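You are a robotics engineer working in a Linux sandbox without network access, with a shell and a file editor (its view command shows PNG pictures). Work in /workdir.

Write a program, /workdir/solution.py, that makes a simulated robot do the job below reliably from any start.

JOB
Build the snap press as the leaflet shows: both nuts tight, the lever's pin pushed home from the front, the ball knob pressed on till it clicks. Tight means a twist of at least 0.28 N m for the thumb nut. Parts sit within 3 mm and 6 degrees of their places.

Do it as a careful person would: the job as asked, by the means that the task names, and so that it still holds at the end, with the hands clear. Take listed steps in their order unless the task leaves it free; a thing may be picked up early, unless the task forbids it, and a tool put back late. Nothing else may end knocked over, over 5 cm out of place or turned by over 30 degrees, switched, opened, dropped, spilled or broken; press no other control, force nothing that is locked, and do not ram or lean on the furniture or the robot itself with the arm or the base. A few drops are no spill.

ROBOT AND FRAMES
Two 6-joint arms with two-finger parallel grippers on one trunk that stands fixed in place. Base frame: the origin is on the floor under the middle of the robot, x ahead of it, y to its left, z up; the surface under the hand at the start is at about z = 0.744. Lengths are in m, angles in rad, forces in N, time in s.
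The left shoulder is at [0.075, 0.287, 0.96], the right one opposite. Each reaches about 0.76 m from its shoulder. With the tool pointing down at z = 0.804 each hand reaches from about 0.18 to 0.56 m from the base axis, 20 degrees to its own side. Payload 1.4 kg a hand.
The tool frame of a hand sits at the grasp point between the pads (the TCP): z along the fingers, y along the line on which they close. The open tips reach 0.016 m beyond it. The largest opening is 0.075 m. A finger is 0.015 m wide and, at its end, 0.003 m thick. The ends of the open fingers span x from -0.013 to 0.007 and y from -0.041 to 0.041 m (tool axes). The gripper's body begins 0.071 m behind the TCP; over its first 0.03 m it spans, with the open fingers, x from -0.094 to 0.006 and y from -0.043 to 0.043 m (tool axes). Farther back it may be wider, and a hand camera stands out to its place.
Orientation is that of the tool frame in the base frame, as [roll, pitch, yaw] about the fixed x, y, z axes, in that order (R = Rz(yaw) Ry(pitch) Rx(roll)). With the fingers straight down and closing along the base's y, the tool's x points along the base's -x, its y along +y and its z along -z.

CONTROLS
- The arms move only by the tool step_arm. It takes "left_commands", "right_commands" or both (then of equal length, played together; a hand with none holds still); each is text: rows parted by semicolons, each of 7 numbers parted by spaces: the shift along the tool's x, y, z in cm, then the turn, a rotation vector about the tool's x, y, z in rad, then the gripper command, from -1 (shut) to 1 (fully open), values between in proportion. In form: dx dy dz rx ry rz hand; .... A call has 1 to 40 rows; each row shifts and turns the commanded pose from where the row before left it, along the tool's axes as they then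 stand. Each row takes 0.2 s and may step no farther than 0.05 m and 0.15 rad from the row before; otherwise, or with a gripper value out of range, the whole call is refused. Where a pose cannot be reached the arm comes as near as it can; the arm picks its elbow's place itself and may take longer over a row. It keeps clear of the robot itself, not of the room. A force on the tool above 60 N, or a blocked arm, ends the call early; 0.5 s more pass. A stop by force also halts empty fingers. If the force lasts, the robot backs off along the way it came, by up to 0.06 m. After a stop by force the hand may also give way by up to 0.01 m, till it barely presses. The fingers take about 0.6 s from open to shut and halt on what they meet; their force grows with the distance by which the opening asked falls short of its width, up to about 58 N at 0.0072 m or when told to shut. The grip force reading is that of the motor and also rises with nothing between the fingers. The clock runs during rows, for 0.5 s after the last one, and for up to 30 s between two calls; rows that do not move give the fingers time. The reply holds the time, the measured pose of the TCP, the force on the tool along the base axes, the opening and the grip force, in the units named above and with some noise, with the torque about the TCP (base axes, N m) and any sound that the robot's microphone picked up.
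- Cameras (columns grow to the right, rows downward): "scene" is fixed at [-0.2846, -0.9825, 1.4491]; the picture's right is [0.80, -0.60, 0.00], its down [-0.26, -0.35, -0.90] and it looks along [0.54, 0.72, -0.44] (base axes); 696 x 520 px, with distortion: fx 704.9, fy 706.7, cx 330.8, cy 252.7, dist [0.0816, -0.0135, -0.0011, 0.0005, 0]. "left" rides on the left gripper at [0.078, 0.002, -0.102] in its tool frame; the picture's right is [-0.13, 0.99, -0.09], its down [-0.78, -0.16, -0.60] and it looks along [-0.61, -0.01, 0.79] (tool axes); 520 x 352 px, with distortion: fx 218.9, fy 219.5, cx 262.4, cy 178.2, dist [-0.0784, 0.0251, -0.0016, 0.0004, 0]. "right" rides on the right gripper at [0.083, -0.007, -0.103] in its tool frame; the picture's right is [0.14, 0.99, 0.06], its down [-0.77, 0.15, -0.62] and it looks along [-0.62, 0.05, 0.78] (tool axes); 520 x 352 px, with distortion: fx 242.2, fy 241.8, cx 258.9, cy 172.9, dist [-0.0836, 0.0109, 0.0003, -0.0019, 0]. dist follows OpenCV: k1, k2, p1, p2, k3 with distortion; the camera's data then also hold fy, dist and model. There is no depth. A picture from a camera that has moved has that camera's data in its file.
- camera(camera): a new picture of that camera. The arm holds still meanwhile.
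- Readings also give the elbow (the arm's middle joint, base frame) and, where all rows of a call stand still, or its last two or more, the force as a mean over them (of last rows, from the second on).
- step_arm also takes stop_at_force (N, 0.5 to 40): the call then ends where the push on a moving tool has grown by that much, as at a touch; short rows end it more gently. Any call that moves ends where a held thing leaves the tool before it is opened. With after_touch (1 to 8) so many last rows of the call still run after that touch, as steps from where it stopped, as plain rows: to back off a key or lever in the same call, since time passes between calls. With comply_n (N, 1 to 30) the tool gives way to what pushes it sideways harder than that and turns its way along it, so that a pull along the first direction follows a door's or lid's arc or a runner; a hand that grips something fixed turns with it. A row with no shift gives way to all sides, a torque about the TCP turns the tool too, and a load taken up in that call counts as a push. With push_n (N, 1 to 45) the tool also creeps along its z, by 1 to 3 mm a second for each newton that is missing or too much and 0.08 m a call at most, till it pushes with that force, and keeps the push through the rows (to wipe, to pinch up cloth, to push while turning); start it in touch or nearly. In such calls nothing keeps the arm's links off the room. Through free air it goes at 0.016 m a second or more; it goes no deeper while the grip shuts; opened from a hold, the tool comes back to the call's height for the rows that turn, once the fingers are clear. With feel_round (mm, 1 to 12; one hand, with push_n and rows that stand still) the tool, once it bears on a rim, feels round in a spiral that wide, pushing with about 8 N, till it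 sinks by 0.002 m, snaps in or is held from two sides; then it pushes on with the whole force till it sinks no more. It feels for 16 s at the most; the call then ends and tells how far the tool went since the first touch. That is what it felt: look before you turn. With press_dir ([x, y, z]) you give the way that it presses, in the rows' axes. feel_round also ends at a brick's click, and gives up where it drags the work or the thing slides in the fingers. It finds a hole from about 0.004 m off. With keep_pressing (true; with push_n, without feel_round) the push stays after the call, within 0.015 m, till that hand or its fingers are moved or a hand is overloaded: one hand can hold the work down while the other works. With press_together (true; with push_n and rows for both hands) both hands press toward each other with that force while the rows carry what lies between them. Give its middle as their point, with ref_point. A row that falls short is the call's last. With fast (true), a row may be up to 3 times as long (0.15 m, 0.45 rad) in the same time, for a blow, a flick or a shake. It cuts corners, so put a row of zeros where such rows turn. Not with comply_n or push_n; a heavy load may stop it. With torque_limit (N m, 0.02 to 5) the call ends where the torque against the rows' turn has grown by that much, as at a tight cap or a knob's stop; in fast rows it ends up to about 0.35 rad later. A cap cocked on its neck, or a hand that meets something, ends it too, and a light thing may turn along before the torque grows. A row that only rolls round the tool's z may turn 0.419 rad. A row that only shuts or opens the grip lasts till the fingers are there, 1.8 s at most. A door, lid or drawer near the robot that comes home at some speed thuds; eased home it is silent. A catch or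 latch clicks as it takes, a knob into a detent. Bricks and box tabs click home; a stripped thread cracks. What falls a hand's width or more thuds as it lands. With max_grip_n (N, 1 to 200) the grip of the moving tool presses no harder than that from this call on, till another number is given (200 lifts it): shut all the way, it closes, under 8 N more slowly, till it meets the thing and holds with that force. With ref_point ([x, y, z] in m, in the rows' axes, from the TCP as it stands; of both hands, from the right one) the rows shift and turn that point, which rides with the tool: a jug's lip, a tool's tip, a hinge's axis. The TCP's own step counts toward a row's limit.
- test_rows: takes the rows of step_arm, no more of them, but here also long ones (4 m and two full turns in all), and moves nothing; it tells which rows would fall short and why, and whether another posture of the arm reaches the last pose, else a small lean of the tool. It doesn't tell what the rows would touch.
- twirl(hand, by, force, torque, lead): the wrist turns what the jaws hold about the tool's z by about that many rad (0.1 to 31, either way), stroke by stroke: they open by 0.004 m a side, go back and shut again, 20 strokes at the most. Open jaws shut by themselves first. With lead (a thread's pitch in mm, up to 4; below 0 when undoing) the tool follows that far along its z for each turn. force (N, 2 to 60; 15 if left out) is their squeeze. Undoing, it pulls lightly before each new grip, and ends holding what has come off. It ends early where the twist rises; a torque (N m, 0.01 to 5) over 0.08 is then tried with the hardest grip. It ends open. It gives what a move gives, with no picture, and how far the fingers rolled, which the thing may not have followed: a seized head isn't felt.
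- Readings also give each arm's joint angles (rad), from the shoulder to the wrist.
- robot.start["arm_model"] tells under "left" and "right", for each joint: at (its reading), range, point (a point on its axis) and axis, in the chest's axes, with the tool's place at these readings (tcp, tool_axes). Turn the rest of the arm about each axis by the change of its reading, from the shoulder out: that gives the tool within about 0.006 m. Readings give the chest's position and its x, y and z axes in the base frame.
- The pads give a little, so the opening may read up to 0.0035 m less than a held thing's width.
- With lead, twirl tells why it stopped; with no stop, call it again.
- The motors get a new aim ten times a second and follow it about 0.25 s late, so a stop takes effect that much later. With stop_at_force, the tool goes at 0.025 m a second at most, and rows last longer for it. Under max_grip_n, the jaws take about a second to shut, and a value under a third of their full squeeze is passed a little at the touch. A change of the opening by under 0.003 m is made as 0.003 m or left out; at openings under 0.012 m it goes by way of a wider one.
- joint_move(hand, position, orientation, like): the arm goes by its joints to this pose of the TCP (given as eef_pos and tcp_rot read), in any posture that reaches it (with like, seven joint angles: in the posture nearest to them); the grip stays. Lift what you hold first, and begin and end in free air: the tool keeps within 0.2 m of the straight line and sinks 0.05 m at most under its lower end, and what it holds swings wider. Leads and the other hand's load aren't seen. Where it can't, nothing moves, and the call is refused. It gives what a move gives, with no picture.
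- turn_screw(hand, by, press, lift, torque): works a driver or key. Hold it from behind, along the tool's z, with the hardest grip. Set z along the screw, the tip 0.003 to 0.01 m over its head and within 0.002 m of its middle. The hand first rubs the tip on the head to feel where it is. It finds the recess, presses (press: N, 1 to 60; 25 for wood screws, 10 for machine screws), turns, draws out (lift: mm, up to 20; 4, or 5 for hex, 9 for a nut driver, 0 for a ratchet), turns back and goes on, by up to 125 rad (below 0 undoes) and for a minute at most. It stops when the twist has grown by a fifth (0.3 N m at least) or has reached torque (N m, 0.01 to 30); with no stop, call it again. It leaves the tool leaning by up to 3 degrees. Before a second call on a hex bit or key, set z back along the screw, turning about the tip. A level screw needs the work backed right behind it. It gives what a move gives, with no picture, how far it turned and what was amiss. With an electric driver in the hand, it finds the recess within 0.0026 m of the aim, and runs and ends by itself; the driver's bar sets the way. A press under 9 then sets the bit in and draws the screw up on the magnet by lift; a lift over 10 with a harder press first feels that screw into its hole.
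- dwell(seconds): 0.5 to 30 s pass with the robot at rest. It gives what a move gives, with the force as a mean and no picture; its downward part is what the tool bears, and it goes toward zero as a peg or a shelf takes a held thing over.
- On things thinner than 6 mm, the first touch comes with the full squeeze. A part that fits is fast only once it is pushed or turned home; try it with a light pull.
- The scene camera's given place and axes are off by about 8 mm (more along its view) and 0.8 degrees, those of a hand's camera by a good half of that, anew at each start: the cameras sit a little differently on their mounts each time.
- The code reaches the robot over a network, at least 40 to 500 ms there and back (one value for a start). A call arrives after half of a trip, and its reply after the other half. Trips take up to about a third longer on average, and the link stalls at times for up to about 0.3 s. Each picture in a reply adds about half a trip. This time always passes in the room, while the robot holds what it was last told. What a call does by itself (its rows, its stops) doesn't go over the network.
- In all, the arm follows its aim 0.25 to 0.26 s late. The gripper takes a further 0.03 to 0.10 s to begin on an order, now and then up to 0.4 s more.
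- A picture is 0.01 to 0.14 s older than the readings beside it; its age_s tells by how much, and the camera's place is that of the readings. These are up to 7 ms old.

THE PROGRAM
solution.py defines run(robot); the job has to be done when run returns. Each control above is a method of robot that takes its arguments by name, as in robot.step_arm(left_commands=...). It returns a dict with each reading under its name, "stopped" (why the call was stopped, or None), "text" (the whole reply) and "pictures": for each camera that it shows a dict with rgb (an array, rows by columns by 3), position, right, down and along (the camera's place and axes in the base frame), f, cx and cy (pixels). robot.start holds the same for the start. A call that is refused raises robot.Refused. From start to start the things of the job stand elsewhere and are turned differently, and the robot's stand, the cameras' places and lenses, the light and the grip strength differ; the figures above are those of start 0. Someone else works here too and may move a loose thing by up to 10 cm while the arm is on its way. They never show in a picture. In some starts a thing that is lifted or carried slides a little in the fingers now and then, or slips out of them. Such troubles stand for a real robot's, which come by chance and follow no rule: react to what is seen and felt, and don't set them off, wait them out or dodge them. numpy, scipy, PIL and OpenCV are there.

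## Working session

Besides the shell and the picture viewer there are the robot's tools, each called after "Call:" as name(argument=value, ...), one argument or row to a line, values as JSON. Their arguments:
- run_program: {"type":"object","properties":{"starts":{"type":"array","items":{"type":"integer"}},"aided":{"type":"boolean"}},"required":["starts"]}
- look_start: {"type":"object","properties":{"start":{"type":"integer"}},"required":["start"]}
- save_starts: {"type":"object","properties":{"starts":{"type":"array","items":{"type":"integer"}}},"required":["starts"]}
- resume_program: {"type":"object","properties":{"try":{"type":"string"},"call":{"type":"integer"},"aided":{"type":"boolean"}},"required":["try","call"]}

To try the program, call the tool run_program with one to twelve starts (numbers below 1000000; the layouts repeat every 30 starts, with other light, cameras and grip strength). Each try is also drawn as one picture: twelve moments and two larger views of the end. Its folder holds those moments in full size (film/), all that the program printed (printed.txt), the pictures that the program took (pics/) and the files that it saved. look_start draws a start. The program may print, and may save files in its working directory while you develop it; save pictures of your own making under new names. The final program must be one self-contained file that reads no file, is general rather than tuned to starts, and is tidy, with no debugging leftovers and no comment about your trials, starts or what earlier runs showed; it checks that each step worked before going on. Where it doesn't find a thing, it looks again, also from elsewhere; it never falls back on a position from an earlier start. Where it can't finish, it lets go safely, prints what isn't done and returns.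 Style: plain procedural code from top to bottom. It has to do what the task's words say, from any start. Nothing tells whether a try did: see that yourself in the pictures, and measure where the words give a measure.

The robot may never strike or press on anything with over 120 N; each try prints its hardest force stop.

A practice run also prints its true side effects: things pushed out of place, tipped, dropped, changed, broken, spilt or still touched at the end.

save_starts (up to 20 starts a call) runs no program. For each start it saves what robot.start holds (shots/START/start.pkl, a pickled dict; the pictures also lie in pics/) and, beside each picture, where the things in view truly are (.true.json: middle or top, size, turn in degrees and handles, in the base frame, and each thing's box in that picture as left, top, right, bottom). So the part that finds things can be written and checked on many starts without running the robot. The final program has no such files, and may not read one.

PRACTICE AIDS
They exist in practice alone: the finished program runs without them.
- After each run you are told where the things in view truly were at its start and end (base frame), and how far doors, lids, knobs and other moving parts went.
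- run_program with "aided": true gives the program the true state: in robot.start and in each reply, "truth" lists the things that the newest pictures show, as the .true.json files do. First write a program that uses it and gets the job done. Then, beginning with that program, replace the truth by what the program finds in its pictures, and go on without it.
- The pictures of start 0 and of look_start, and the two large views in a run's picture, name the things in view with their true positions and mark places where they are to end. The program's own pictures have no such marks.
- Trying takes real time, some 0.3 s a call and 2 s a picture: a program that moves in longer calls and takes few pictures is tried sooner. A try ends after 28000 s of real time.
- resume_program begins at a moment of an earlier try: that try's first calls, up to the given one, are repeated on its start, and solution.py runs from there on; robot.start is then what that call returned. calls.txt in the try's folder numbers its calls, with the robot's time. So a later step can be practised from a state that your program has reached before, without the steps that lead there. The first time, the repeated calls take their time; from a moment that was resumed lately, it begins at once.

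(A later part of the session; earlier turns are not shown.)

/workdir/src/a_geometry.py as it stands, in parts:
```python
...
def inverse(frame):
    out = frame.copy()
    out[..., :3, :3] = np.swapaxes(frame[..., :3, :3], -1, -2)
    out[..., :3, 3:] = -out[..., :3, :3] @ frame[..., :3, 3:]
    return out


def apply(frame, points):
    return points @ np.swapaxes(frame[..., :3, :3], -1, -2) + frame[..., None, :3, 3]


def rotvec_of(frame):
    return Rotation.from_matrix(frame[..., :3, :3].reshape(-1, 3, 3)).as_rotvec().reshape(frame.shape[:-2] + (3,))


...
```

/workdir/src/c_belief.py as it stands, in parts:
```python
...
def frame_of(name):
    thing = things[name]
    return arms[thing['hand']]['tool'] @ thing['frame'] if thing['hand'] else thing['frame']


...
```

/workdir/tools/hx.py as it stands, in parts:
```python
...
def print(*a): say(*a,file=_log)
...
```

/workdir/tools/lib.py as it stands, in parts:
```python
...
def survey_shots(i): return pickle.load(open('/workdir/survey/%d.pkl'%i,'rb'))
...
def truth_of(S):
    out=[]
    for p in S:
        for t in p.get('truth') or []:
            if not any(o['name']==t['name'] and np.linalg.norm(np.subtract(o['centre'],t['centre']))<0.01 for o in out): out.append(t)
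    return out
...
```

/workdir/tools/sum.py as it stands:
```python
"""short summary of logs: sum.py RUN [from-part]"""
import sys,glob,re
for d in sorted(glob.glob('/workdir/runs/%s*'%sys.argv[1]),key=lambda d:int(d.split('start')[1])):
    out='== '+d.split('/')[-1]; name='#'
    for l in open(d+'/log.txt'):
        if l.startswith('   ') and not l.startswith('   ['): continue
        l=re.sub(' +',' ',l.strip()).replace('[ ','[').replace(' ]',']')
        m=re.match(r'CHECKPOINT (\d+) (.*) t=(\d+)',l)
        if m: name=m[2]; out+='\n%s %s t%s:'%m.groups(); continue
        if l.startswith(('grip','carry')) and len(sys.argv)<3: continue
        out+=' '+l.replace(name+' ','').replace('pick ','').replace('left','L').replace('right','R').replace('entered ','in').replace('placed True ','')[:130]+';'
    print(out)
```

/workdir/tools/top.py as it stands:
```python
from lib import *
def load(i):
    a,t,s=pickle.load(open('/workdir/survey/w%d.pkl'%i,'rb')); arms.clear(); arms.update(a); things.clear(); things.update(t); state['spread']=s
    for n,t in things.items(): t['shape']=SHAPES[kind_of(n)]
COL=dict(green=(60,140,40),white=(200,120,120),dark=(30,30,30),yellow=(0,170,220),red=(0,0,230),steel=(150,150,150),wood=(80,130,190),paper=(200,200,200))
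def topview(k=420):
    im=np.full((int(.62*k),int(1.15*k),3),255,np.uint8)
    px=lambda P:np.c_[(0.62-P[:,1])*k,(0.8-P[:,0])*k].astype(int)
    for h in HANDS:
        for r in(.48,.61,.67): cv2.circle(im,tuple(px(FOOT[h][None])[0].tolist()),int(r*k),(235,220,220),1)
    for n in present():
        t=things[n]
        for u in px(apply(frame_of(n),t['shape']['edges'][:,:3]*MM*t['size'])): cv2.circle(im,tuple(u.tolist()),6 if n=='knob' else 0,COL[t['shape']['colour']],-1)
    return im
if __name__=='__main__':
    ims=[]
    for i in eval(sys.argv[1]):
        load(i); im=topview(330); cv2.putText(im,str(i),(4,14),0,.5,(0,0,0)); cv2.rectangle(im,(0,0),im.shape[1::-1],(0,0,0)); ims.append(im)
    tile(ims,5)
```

Call:
resume_program(
  try="035_start18",
  call=813,
)

```text
start 18: the program ran to its end; ended at 1478 s after 56 calls; force stops 0; side effects: the hand isn't clear of press knob; picture: runs/036_start18/film.png
truly, at the start (base frame, m): die table middle [0.723, 0.219, 0.737], turned -164.0 degrees; edge fence middle [0.581, -0.517, 0.744], turned -26.0 degrees; lower die middle [0.457, -0.281, 0.765], turned 63.0 degrees; return spring middle [0.382, -0.245, 0.778], turned -98.0 degrees; return spring middle [0.367, -0.354, 0.778], turned -98.0 degrees; guide bar middle [0.365, 0.259, 0.755], turned 85.0 degrees; ram middle [0.505, -0.384, 0.783], turned -143.0 degrees; press head middle [0.56, 0.28, 0.769], turned -159.0 degrees; press lever middle [0.444, 0.229, 0.758], turned 81.0 degrees; pivot pin middle [0.481, -0.333, 0.759], turned 75.0 degrees; thumb nut middle [0.375, -0.299, 0.76], turned 166.0 degrees; thumb nut middle [0.359, -0.408, 0.76], turned 53.0 degrees; ball knob middle [0.313, -0.264, 0.745], turned 172.0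 degrees; peg board middle [0.371, -0.326, 0.745], turned -98.0 degrees; pin rack middle [0.481, -0.333, 0.748], turned -65.0 degrees; parts board middle [0.438, 0.216, 0.74], turned -110.0 degrees
truly, at the end (base frame, m): die table middle [0.447, -0.063, 0.755], turned 85.0 degrees; edge fence middle [0.485, -0.067, 0.761], turned 85.0 degrees; lower die middle [0.447, -0.062, 0.761], turned 55.0 degrees; return spring middle [0.44, -0.131, 0.772], turned -159.0 degrees; return spring middle [0.453, 0.005, 0.772], turned 94.0 degrees; guide bar middle [0.447, -0.062, 0.803], turned -95.0 degrees; ram middle [0.447, -0.063, 0.826], turned -84.0 degrees; press head middle [0.448, -0.062, 0.86], turned -95.0 degrees; press lever middle [0.454, -0.013, 0.876], turned 82.0 degrees; pivot pin middle [0.44, -0.085, 0.879], turned 84.0 degrees; thumb nut middle [0.441, -0.131, 0.852], turned 146.0 degrees; thumb nut middle [0.453, 0.005, 0.852], turned 27.0 degrees; ball knob middle [0.462, 0.063, 0.873], turned -3.0 degrees; leaflet middle [0.651, 0.141, 0.865], turned -105.0 degrees; parts board middle [0.438, 0.216, 0.74], turned -110.0 degrees; peg board middle [0.371, -0.327, 0.745], turned -98.0 degrees
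```

```bash
cd /workdir; cat > tools/lg.sh <<'E'
#!/bin/bash
cat /workdir/runs/$1*/log.txt | sed -E 's/ +/ /g; s/\[ /[/g; s/ \]/]/g; s/(\.[0-9])[0-9]{2,}/\1/g; s/\. / /g; s/\.\]/]/g' | cut -c1-${2:-130}
E
chmod +x tools/lg.sh; tools/lg.sh 036 | tail -70
```

```text
restored; differs [np.float64(0.2), np.float64(0.4)]
 look 817 r ba59 sp49 nu82 nu63 lo52 ra57 pi52 he70 gu61 le52 fe79
 look 821 l nu57 nu76 pi59 he70 le66 di65 fe82
[0.26 0.76 0.45 2.75 -3.32 -0.2]
[0.31 0.13 0.23 -0.79 1.09 0.47]
CHECKPOINT 821 knob t=1400
pick knob left 0.8
 look 824 l sp66 pe79 ra75 kn68
 look 826 l pe77 ra77 kn49
 look 829 l pe69 ra77 kn54
grip knob left w 32.3 32.1 s 0.9 [1.3 1.6 0.9]
 look 835 l kn54
carry knob 0.3
CHECKPOINT 835 knob held t=1427
 look 837 l ba76 nu64 le55 kn74
 [0 0 27.5] None [-0.4 3.3 29] [0.1 -0.3 0.1] [0.9 0.4 -0.1]
 [-0.4 3.3 27.5] [0 0 0] [2.6 1.3 27.8] [4.8 -0.2 -0.4] [0.2 -0.3 -0.4]
 [-0 -3 25.5] None [1 -3.9 25.6] [4.8 0 -0.2] [-0.3 0.6 -0.4]
 look 841 l ba73 nu72 le59 kn73
 [-0 -3 23.5] None [0.7 -3.3 24.2] [4.9 -0.2 -0.3] [0.2 0.2 0]
 [-0 -3 23.5] None [-0.1 -3 24.3] [5 -0.1 0.1] [-0.4 0.1 0.6]
 [-0 -3 18.5] [0 0 -2.5] [1.1 -5.4 19] [4.7 0.1 -0.4] [1.5 2.9 0]
 [-0.5 -2 18.5] [0 0.45 -2.5] [0.7 -3.2 19.5] [4.7 -0.3 -0.3] [1.6 3.7 1.3]
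 [-0.9 -1 18.5] [0 0.9 -2.5] [1 -2.9 19.5] [4.9 -0.3 -0.2] [-0.8 3.8 0.5]
 [-1.4 0 18.5] [0 1.35 -2.5] [-2.7 0.6 16] [4.8 0.2 -0.2] [0.3 0.7 1.4]
 [-0 1 18.5] [0 1.8 -2.5] [-2.1 1.3 15.6] [4.8 0.6 -0.2] [-1.4 0.3 1.6]
 [1 2 18.5] [0 2.25 -2.5] [-1.9 1.3 15.2] [4.7 0.5 0.4] [-1.5 0.2 2]
 [0 0 13.2] [-0 -0 -4] [-2.9 -2.3 7.6] [-0.3 1.1 1.2] [0.1 1.2 -0.1]
entered knob 1
CHECKPOINT 850 knob on t=1453
 [0 0 5.6] [-0 -0 -4] [-2.6 -1.2 1.7] [0.1 0.6 1.6] [1.5 2.4 -1.9]
 [-0 -0 -0.3] [-0 -0 -4] [1.1 0.6 1.1] [-0.8 0.4 -0.9] [1.1 6.5 1.8]
 [-0 -0 -0.9] [-0 -0 -7] [0.6 -0.2 0.9] [-0.3 -1.2 1] [1 8.1 -0.2]
 [-0 -0 -1.1] [-0 -0 -10] [1.5 -2.2 0.3] [0.1 0.3 -1] [-0.5 11.7 -0.2]
 [-0 -0 -1.7] [-0 -0 -13] [2.9 -0.7 0.1] [-0.3 -0.5 0.3] [-1.3 15.4 -0.1]
 [-0 -0 -1.9] [-0 -0 -16] [1.2 -1.1 -0.5] [-0.1 -0.8 -1] [2.8 18.6 -1.4]
 [-0 -0 -2.5] [-0 -0 -19] [4.7 -1.2 -0.4] [0.5 0.9 0.1] [-0.1 19.7 1]
 [-0 -0 -2.4] [-0 -0 -22] [3 -1.4 -1.1] [-1 -1.4 -1.5] [3.8 23.1 -0.2]
 [859] heard: snap
 [-0 -0 -3.1] [-0 -0 -25] [3.7 -3.4 -2.1] [0.5 0.6 0.1] [1.3 25.5 -0.4]
 [-0 -0 -4.1] [-0 -0 -25] [3.1 -0.8 -1.9] [-0.7 0.3 -2.1] [1.5 29.4 0.6]
 [-0 -0 -3.9] [-0 -0 -28] [1.7 -2.4 -2.5] [0 -0.2 -0.2] [2.7 30.4 -2.6]
 [-0 -0 -4.5] [-0 -0 -31] [4.2 -2.4 -2.6] [0.3 0.5 -1.3] [1.6 34.1 0.6]
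 [-0 -0 -4.6] [-0 -0 -34] [3.8 -1.2 -2.5] [-0.2 -0 -1.2] [1.6 39.4 1.4]
 [-0 -0 -4.5] [-0 -0 -37] [2.6 -3.3 -2.7] [0.4 -0.4 -1.7] [4.3 36.2 -1.3]
 [-0 -0 -4.7] [-0 -0 -40] [6.4 -3.4 -3.3] [0.7 0.8 -1.5] [0.3 40.9 1.2]

right_grip_force: 0.0
right_joint angles: [-0.1, 0.0, 0.0, 1.5, 1.4, 1.5, 0.0]
right_elbow: [0.1, -0.3, 1.2]
left joints allow a turn about the tool's z of: [3.84, -0.1]
chest position: [-0.0, 0.0, 0.96]
chest axes: [[1.0, 0.0, 0.0], [0.0, 1.0, -0.0], [0.0, 0.0, 1.0]] ['stopped', 'text', 'time', 'chest position', 'chest axes', 'pict
 look 869 l ba69 pe88 nu70 pi76 he66 gu52 le59 di73 fe76 kn72
True [3.7 0.01 0.08 0.94 -0.83 -1.25] [0.33 0.17 0.07 -1.64 0.37 0.01]
CHECKPOINT 869 end t=1478
```

```bash
cd /workdir/tools; python top.py "range(30)"; python - <<'E'
from top import *
for i in range(30):
    load(i); T=truth_of(survey_shots(i)); B=inverse(frame_of('base')); y=rotvec_of(frame_of('base'))[2]/DEG
    print(i,'b%.0f'%y,[((apply(B,np.array([t['centre']]))[0,:2]*1000).round().astype(int).tolist(),round((t['yaw']+90-y+90)%180-90)) for t in T if t['name']=='leaflet'],end='; ')
E
```

```text
0 b1 [([215, 14], 0)]; 1 b6 []; 2 b-0 []; 3 b5 []; 4 b-4 [([225, -7], -1)]; 5 b-3 [([208, -9], 0)]; 6 b-3 [([205, -4], 2)]; 7 b-4 [([204, 6], 0)]; 8 b-2 [([200, -11], 3)]; 9 b0 []; 10 b-4 []; 11 b-0 [([200, -29], 2)]; 12 b-0 []; 13 b-3 []; 14 b-1 [([205, -65], -1)]; 15 b1 []; 16 b-2 [([211, -12], -1)]; 17 b-3 []; 18 b-6 [([224, 10], 1)]; 19 b2 [([222, -2], -1)]; 20 b3 [([215, 11], -4)]; 21 b-2 [([213, 3], 1)]; 22 b0 [([224, -7], 0)]; 23 b-3 [([192, 11], 0)]; 24 b-0 []; 25 b-8 [([204, 27], 2)]; 26 b3 []; 27 b-0 [([213, 6], -1)]; 28 b-0 [([212, -9], -1)]; 29 b6 [([229, -5], -1)]; 
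```

View /workdir/view/a.png

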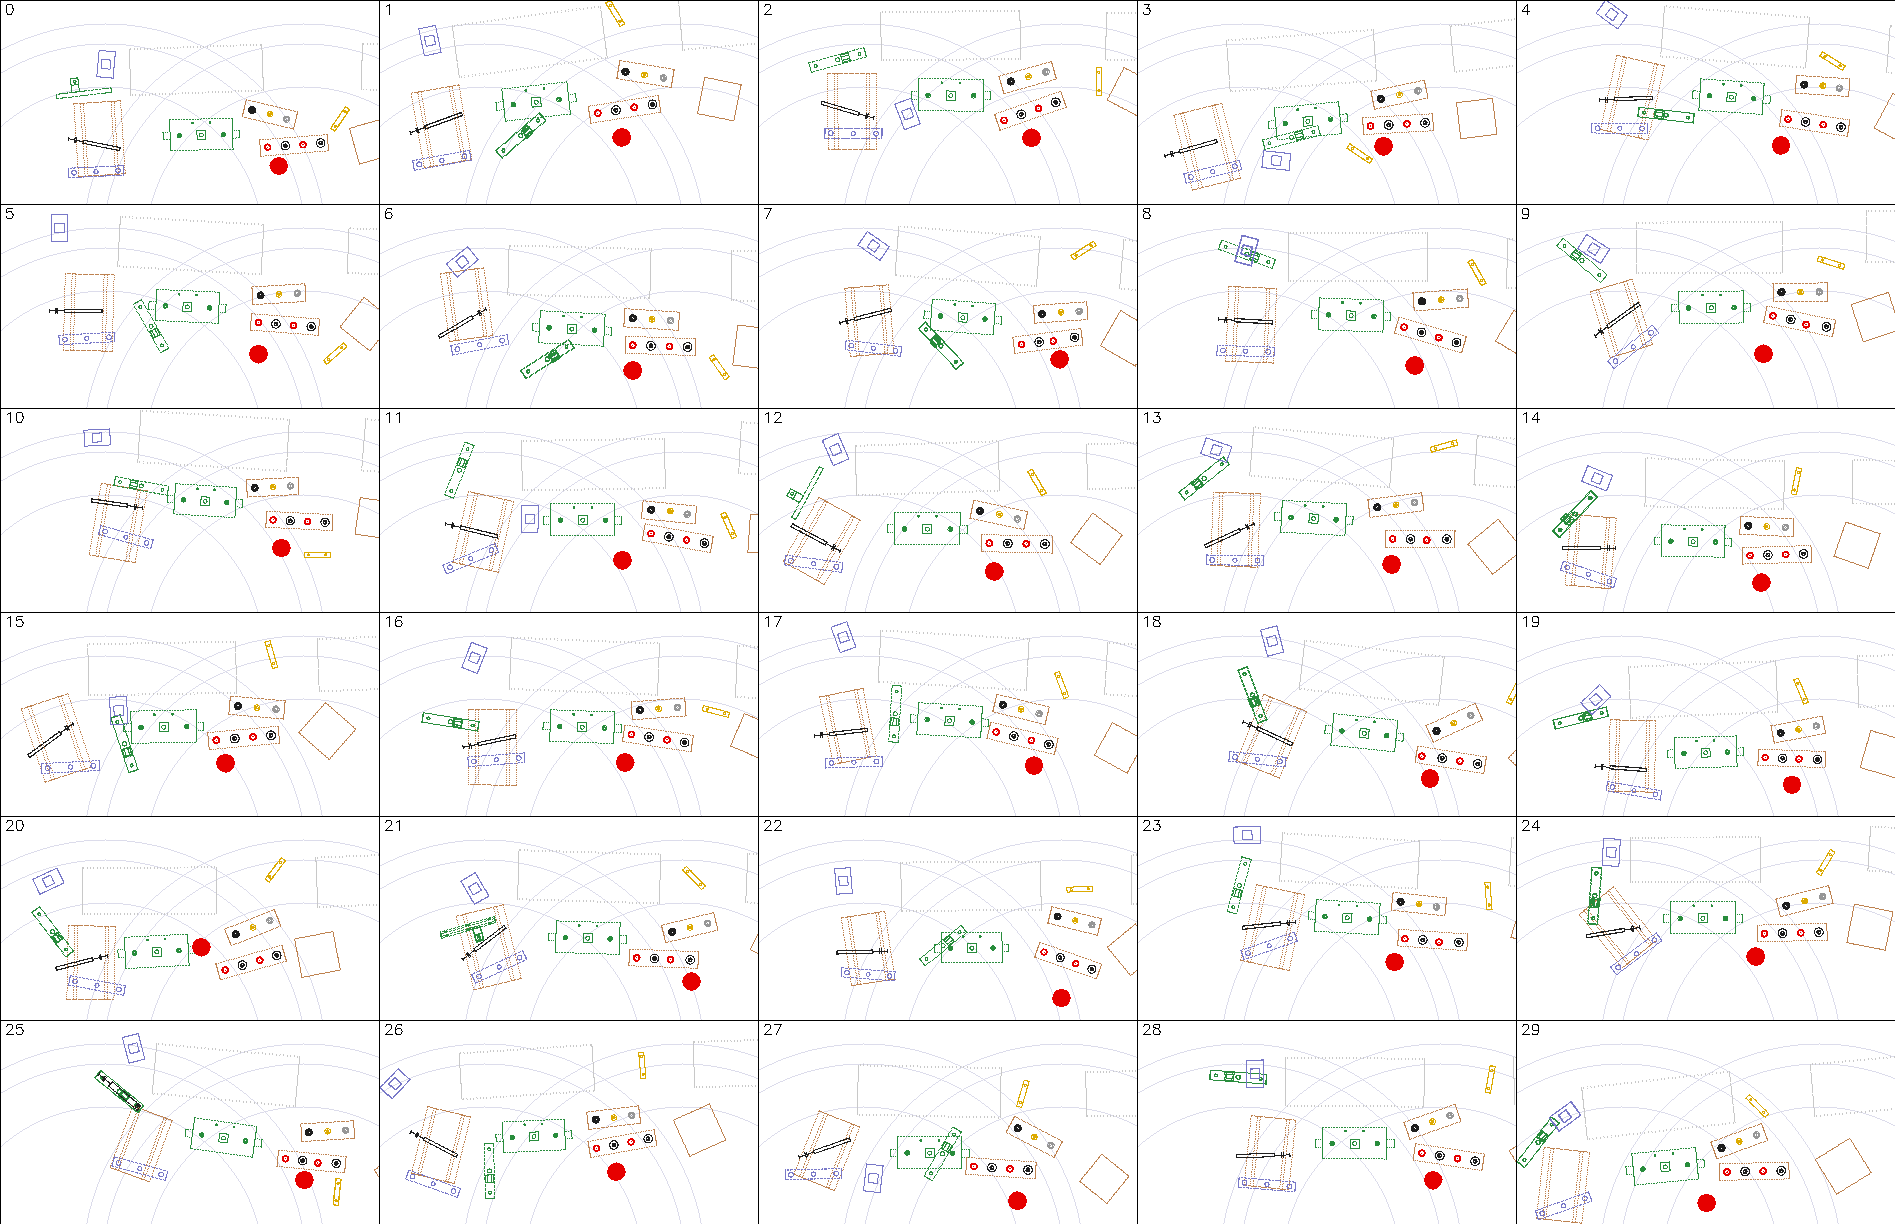

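```bash
cd /workdir/runs/026_start18; ls film | tr '\n' ' '; grep -a '^   \[' log.txt | cut -c1-150; python - <<'E'
import cv2,glob,numpy as np
f=sorted(glob.glob('film/*'))[:12]; ims=[cv2.resize(cv2.imread(x),(440,330),interpolation=cv2.INTER_AREA) for x in f[:4]]
cv2.imwrite('/workdir/view/a.png',np.hstack(ims))
E
```

```text
00_0s.png 01_45s.png 02_75s.png 03_99s.png 04_129s.png 05_160s.png 06_205s.png 07_260s.png 08_326s.png 09_404s.png 10_499s.png 11_594s.png 
```

View /workdir/view/a.png

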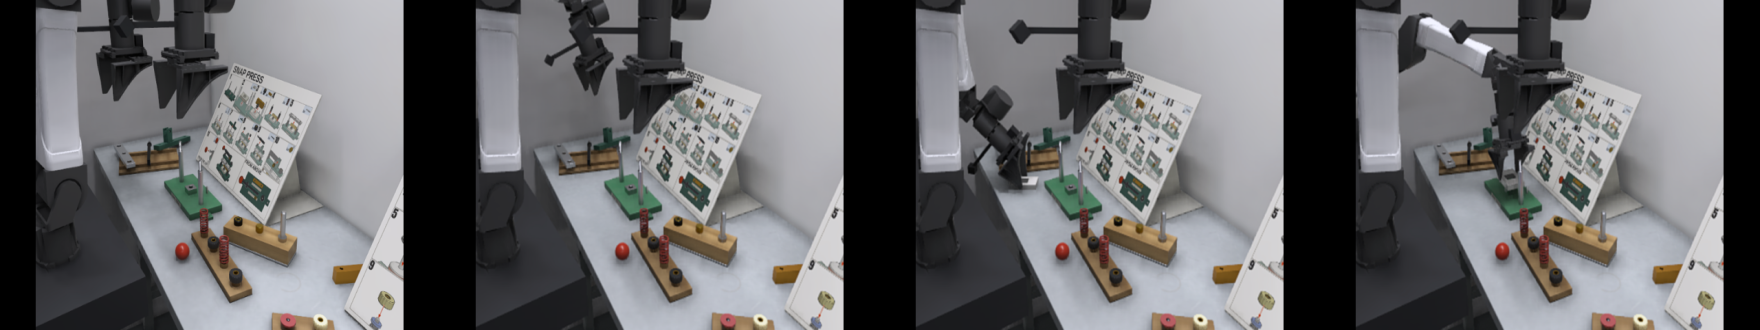

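```bash
cd /workdir/runs/026_start18; python - <<'E'
import cv2,glob,numpy as np
f=sorted(glob.glob('film/*'))[:12]; ims=[cv2.resize(cv2.imread(x),(440,330),interpolation=cv2.INTER_AREA)[:280,60:400] for x in f[4:]]
cv2.imwrite('/workdir/view/a.png',np.vstack([np.hstack(ims[:4]),np.hstack(ims[4:])]))
E
python ../../tools/sum.py 026_start18 | cut -c1-200
```

```text
== 026_start18
20 die table t25: L 7.7; L 2.6; in1; [0.1 -0.4 0.8 0. 0.6 0.1];
72 lower die t122: R 0.1; in1; [1.5 0.4 -2.4 -0.4 -1.8 0.5];
100 fence t166: R 3.8; R 1.4; in1; [-0.1 0.2 -0.4 0.4 0. -0.1];
148 spring 1 t239: R 0.4; in1; [-0.3 0.7 -1.3 0. 0.8 -0.2];
187 spring 2 t302: R 0.3; TROUBLE the is not where it was; find_near [np.float32(0.24), np.float32(0.24)] [0.298 -0.27 0.726]; find_near [0, np.float32(0.38), np.float32(0.49)] [0.38 -0.24 0.743]; R 0
230 guide bar t369: L 1.1; in1; [-0.2 0.3 0.4 -0.4 0.3 0.1];
266 ram t426: R 0.0; in1; [0.1 1.2 -0.4 1. -0.6 0.5];
296 head t473: L 2.7; TROUBLE the is not where it was; find_near [np.float32(0.28)] [0.512 0.289 0.753]; find_near [np.float32(0.57), np.float32(0.53)] [0.53 0.307 0.745]; L 2.7; R 0.4; TROUBLE the is
373 end t593:
```

View /workdir/view/a.png

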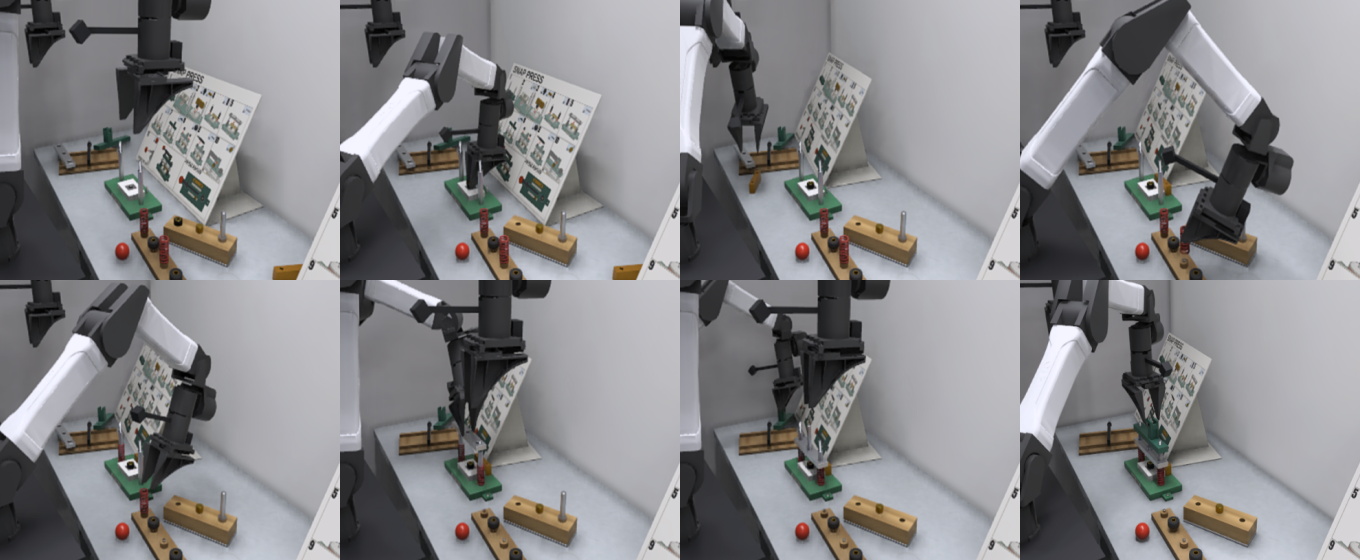

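```bash
cd /workdir; wc -l src/*.py; ls tools; ls | head -50
```

```text
  160 src/a_geometry.py
  126 src/b_shapes.py
  182 src/c_belief.py
  213 src/d_vision.py
  132 src/e_search.py
   93 src/f_motion.py
  118 src/g_clear.py
  161 src/h_grasps.py
  150 src/i_looking.py
  109 src/j_handling.py
  173 src/k_fitting.py
   66 src/l_nuts.py
 1683 total
__pycache__
boxpose.py
bp2.py
cal.py
crop.py
d1.py
dev.py
driver.py
ed.py
f1.py
f2.py
f3.py
hx.py
i1.py
i2.py
kin.py
lg.sh
lib.py
m1.py
mm.py
mont.py
p1.py
par.sh
res.py
res2.py
res3.py
resume.sh
shape.py
show.py
sum.py
sv.py
t1.py
t2.py
t3.py
t3b.py
t4.py
t5.py
t6.py
tab.py
top.py
vis0.py
zoom.py
pics
runs
shots
solution.py
src
start0
survey
tools
view
```

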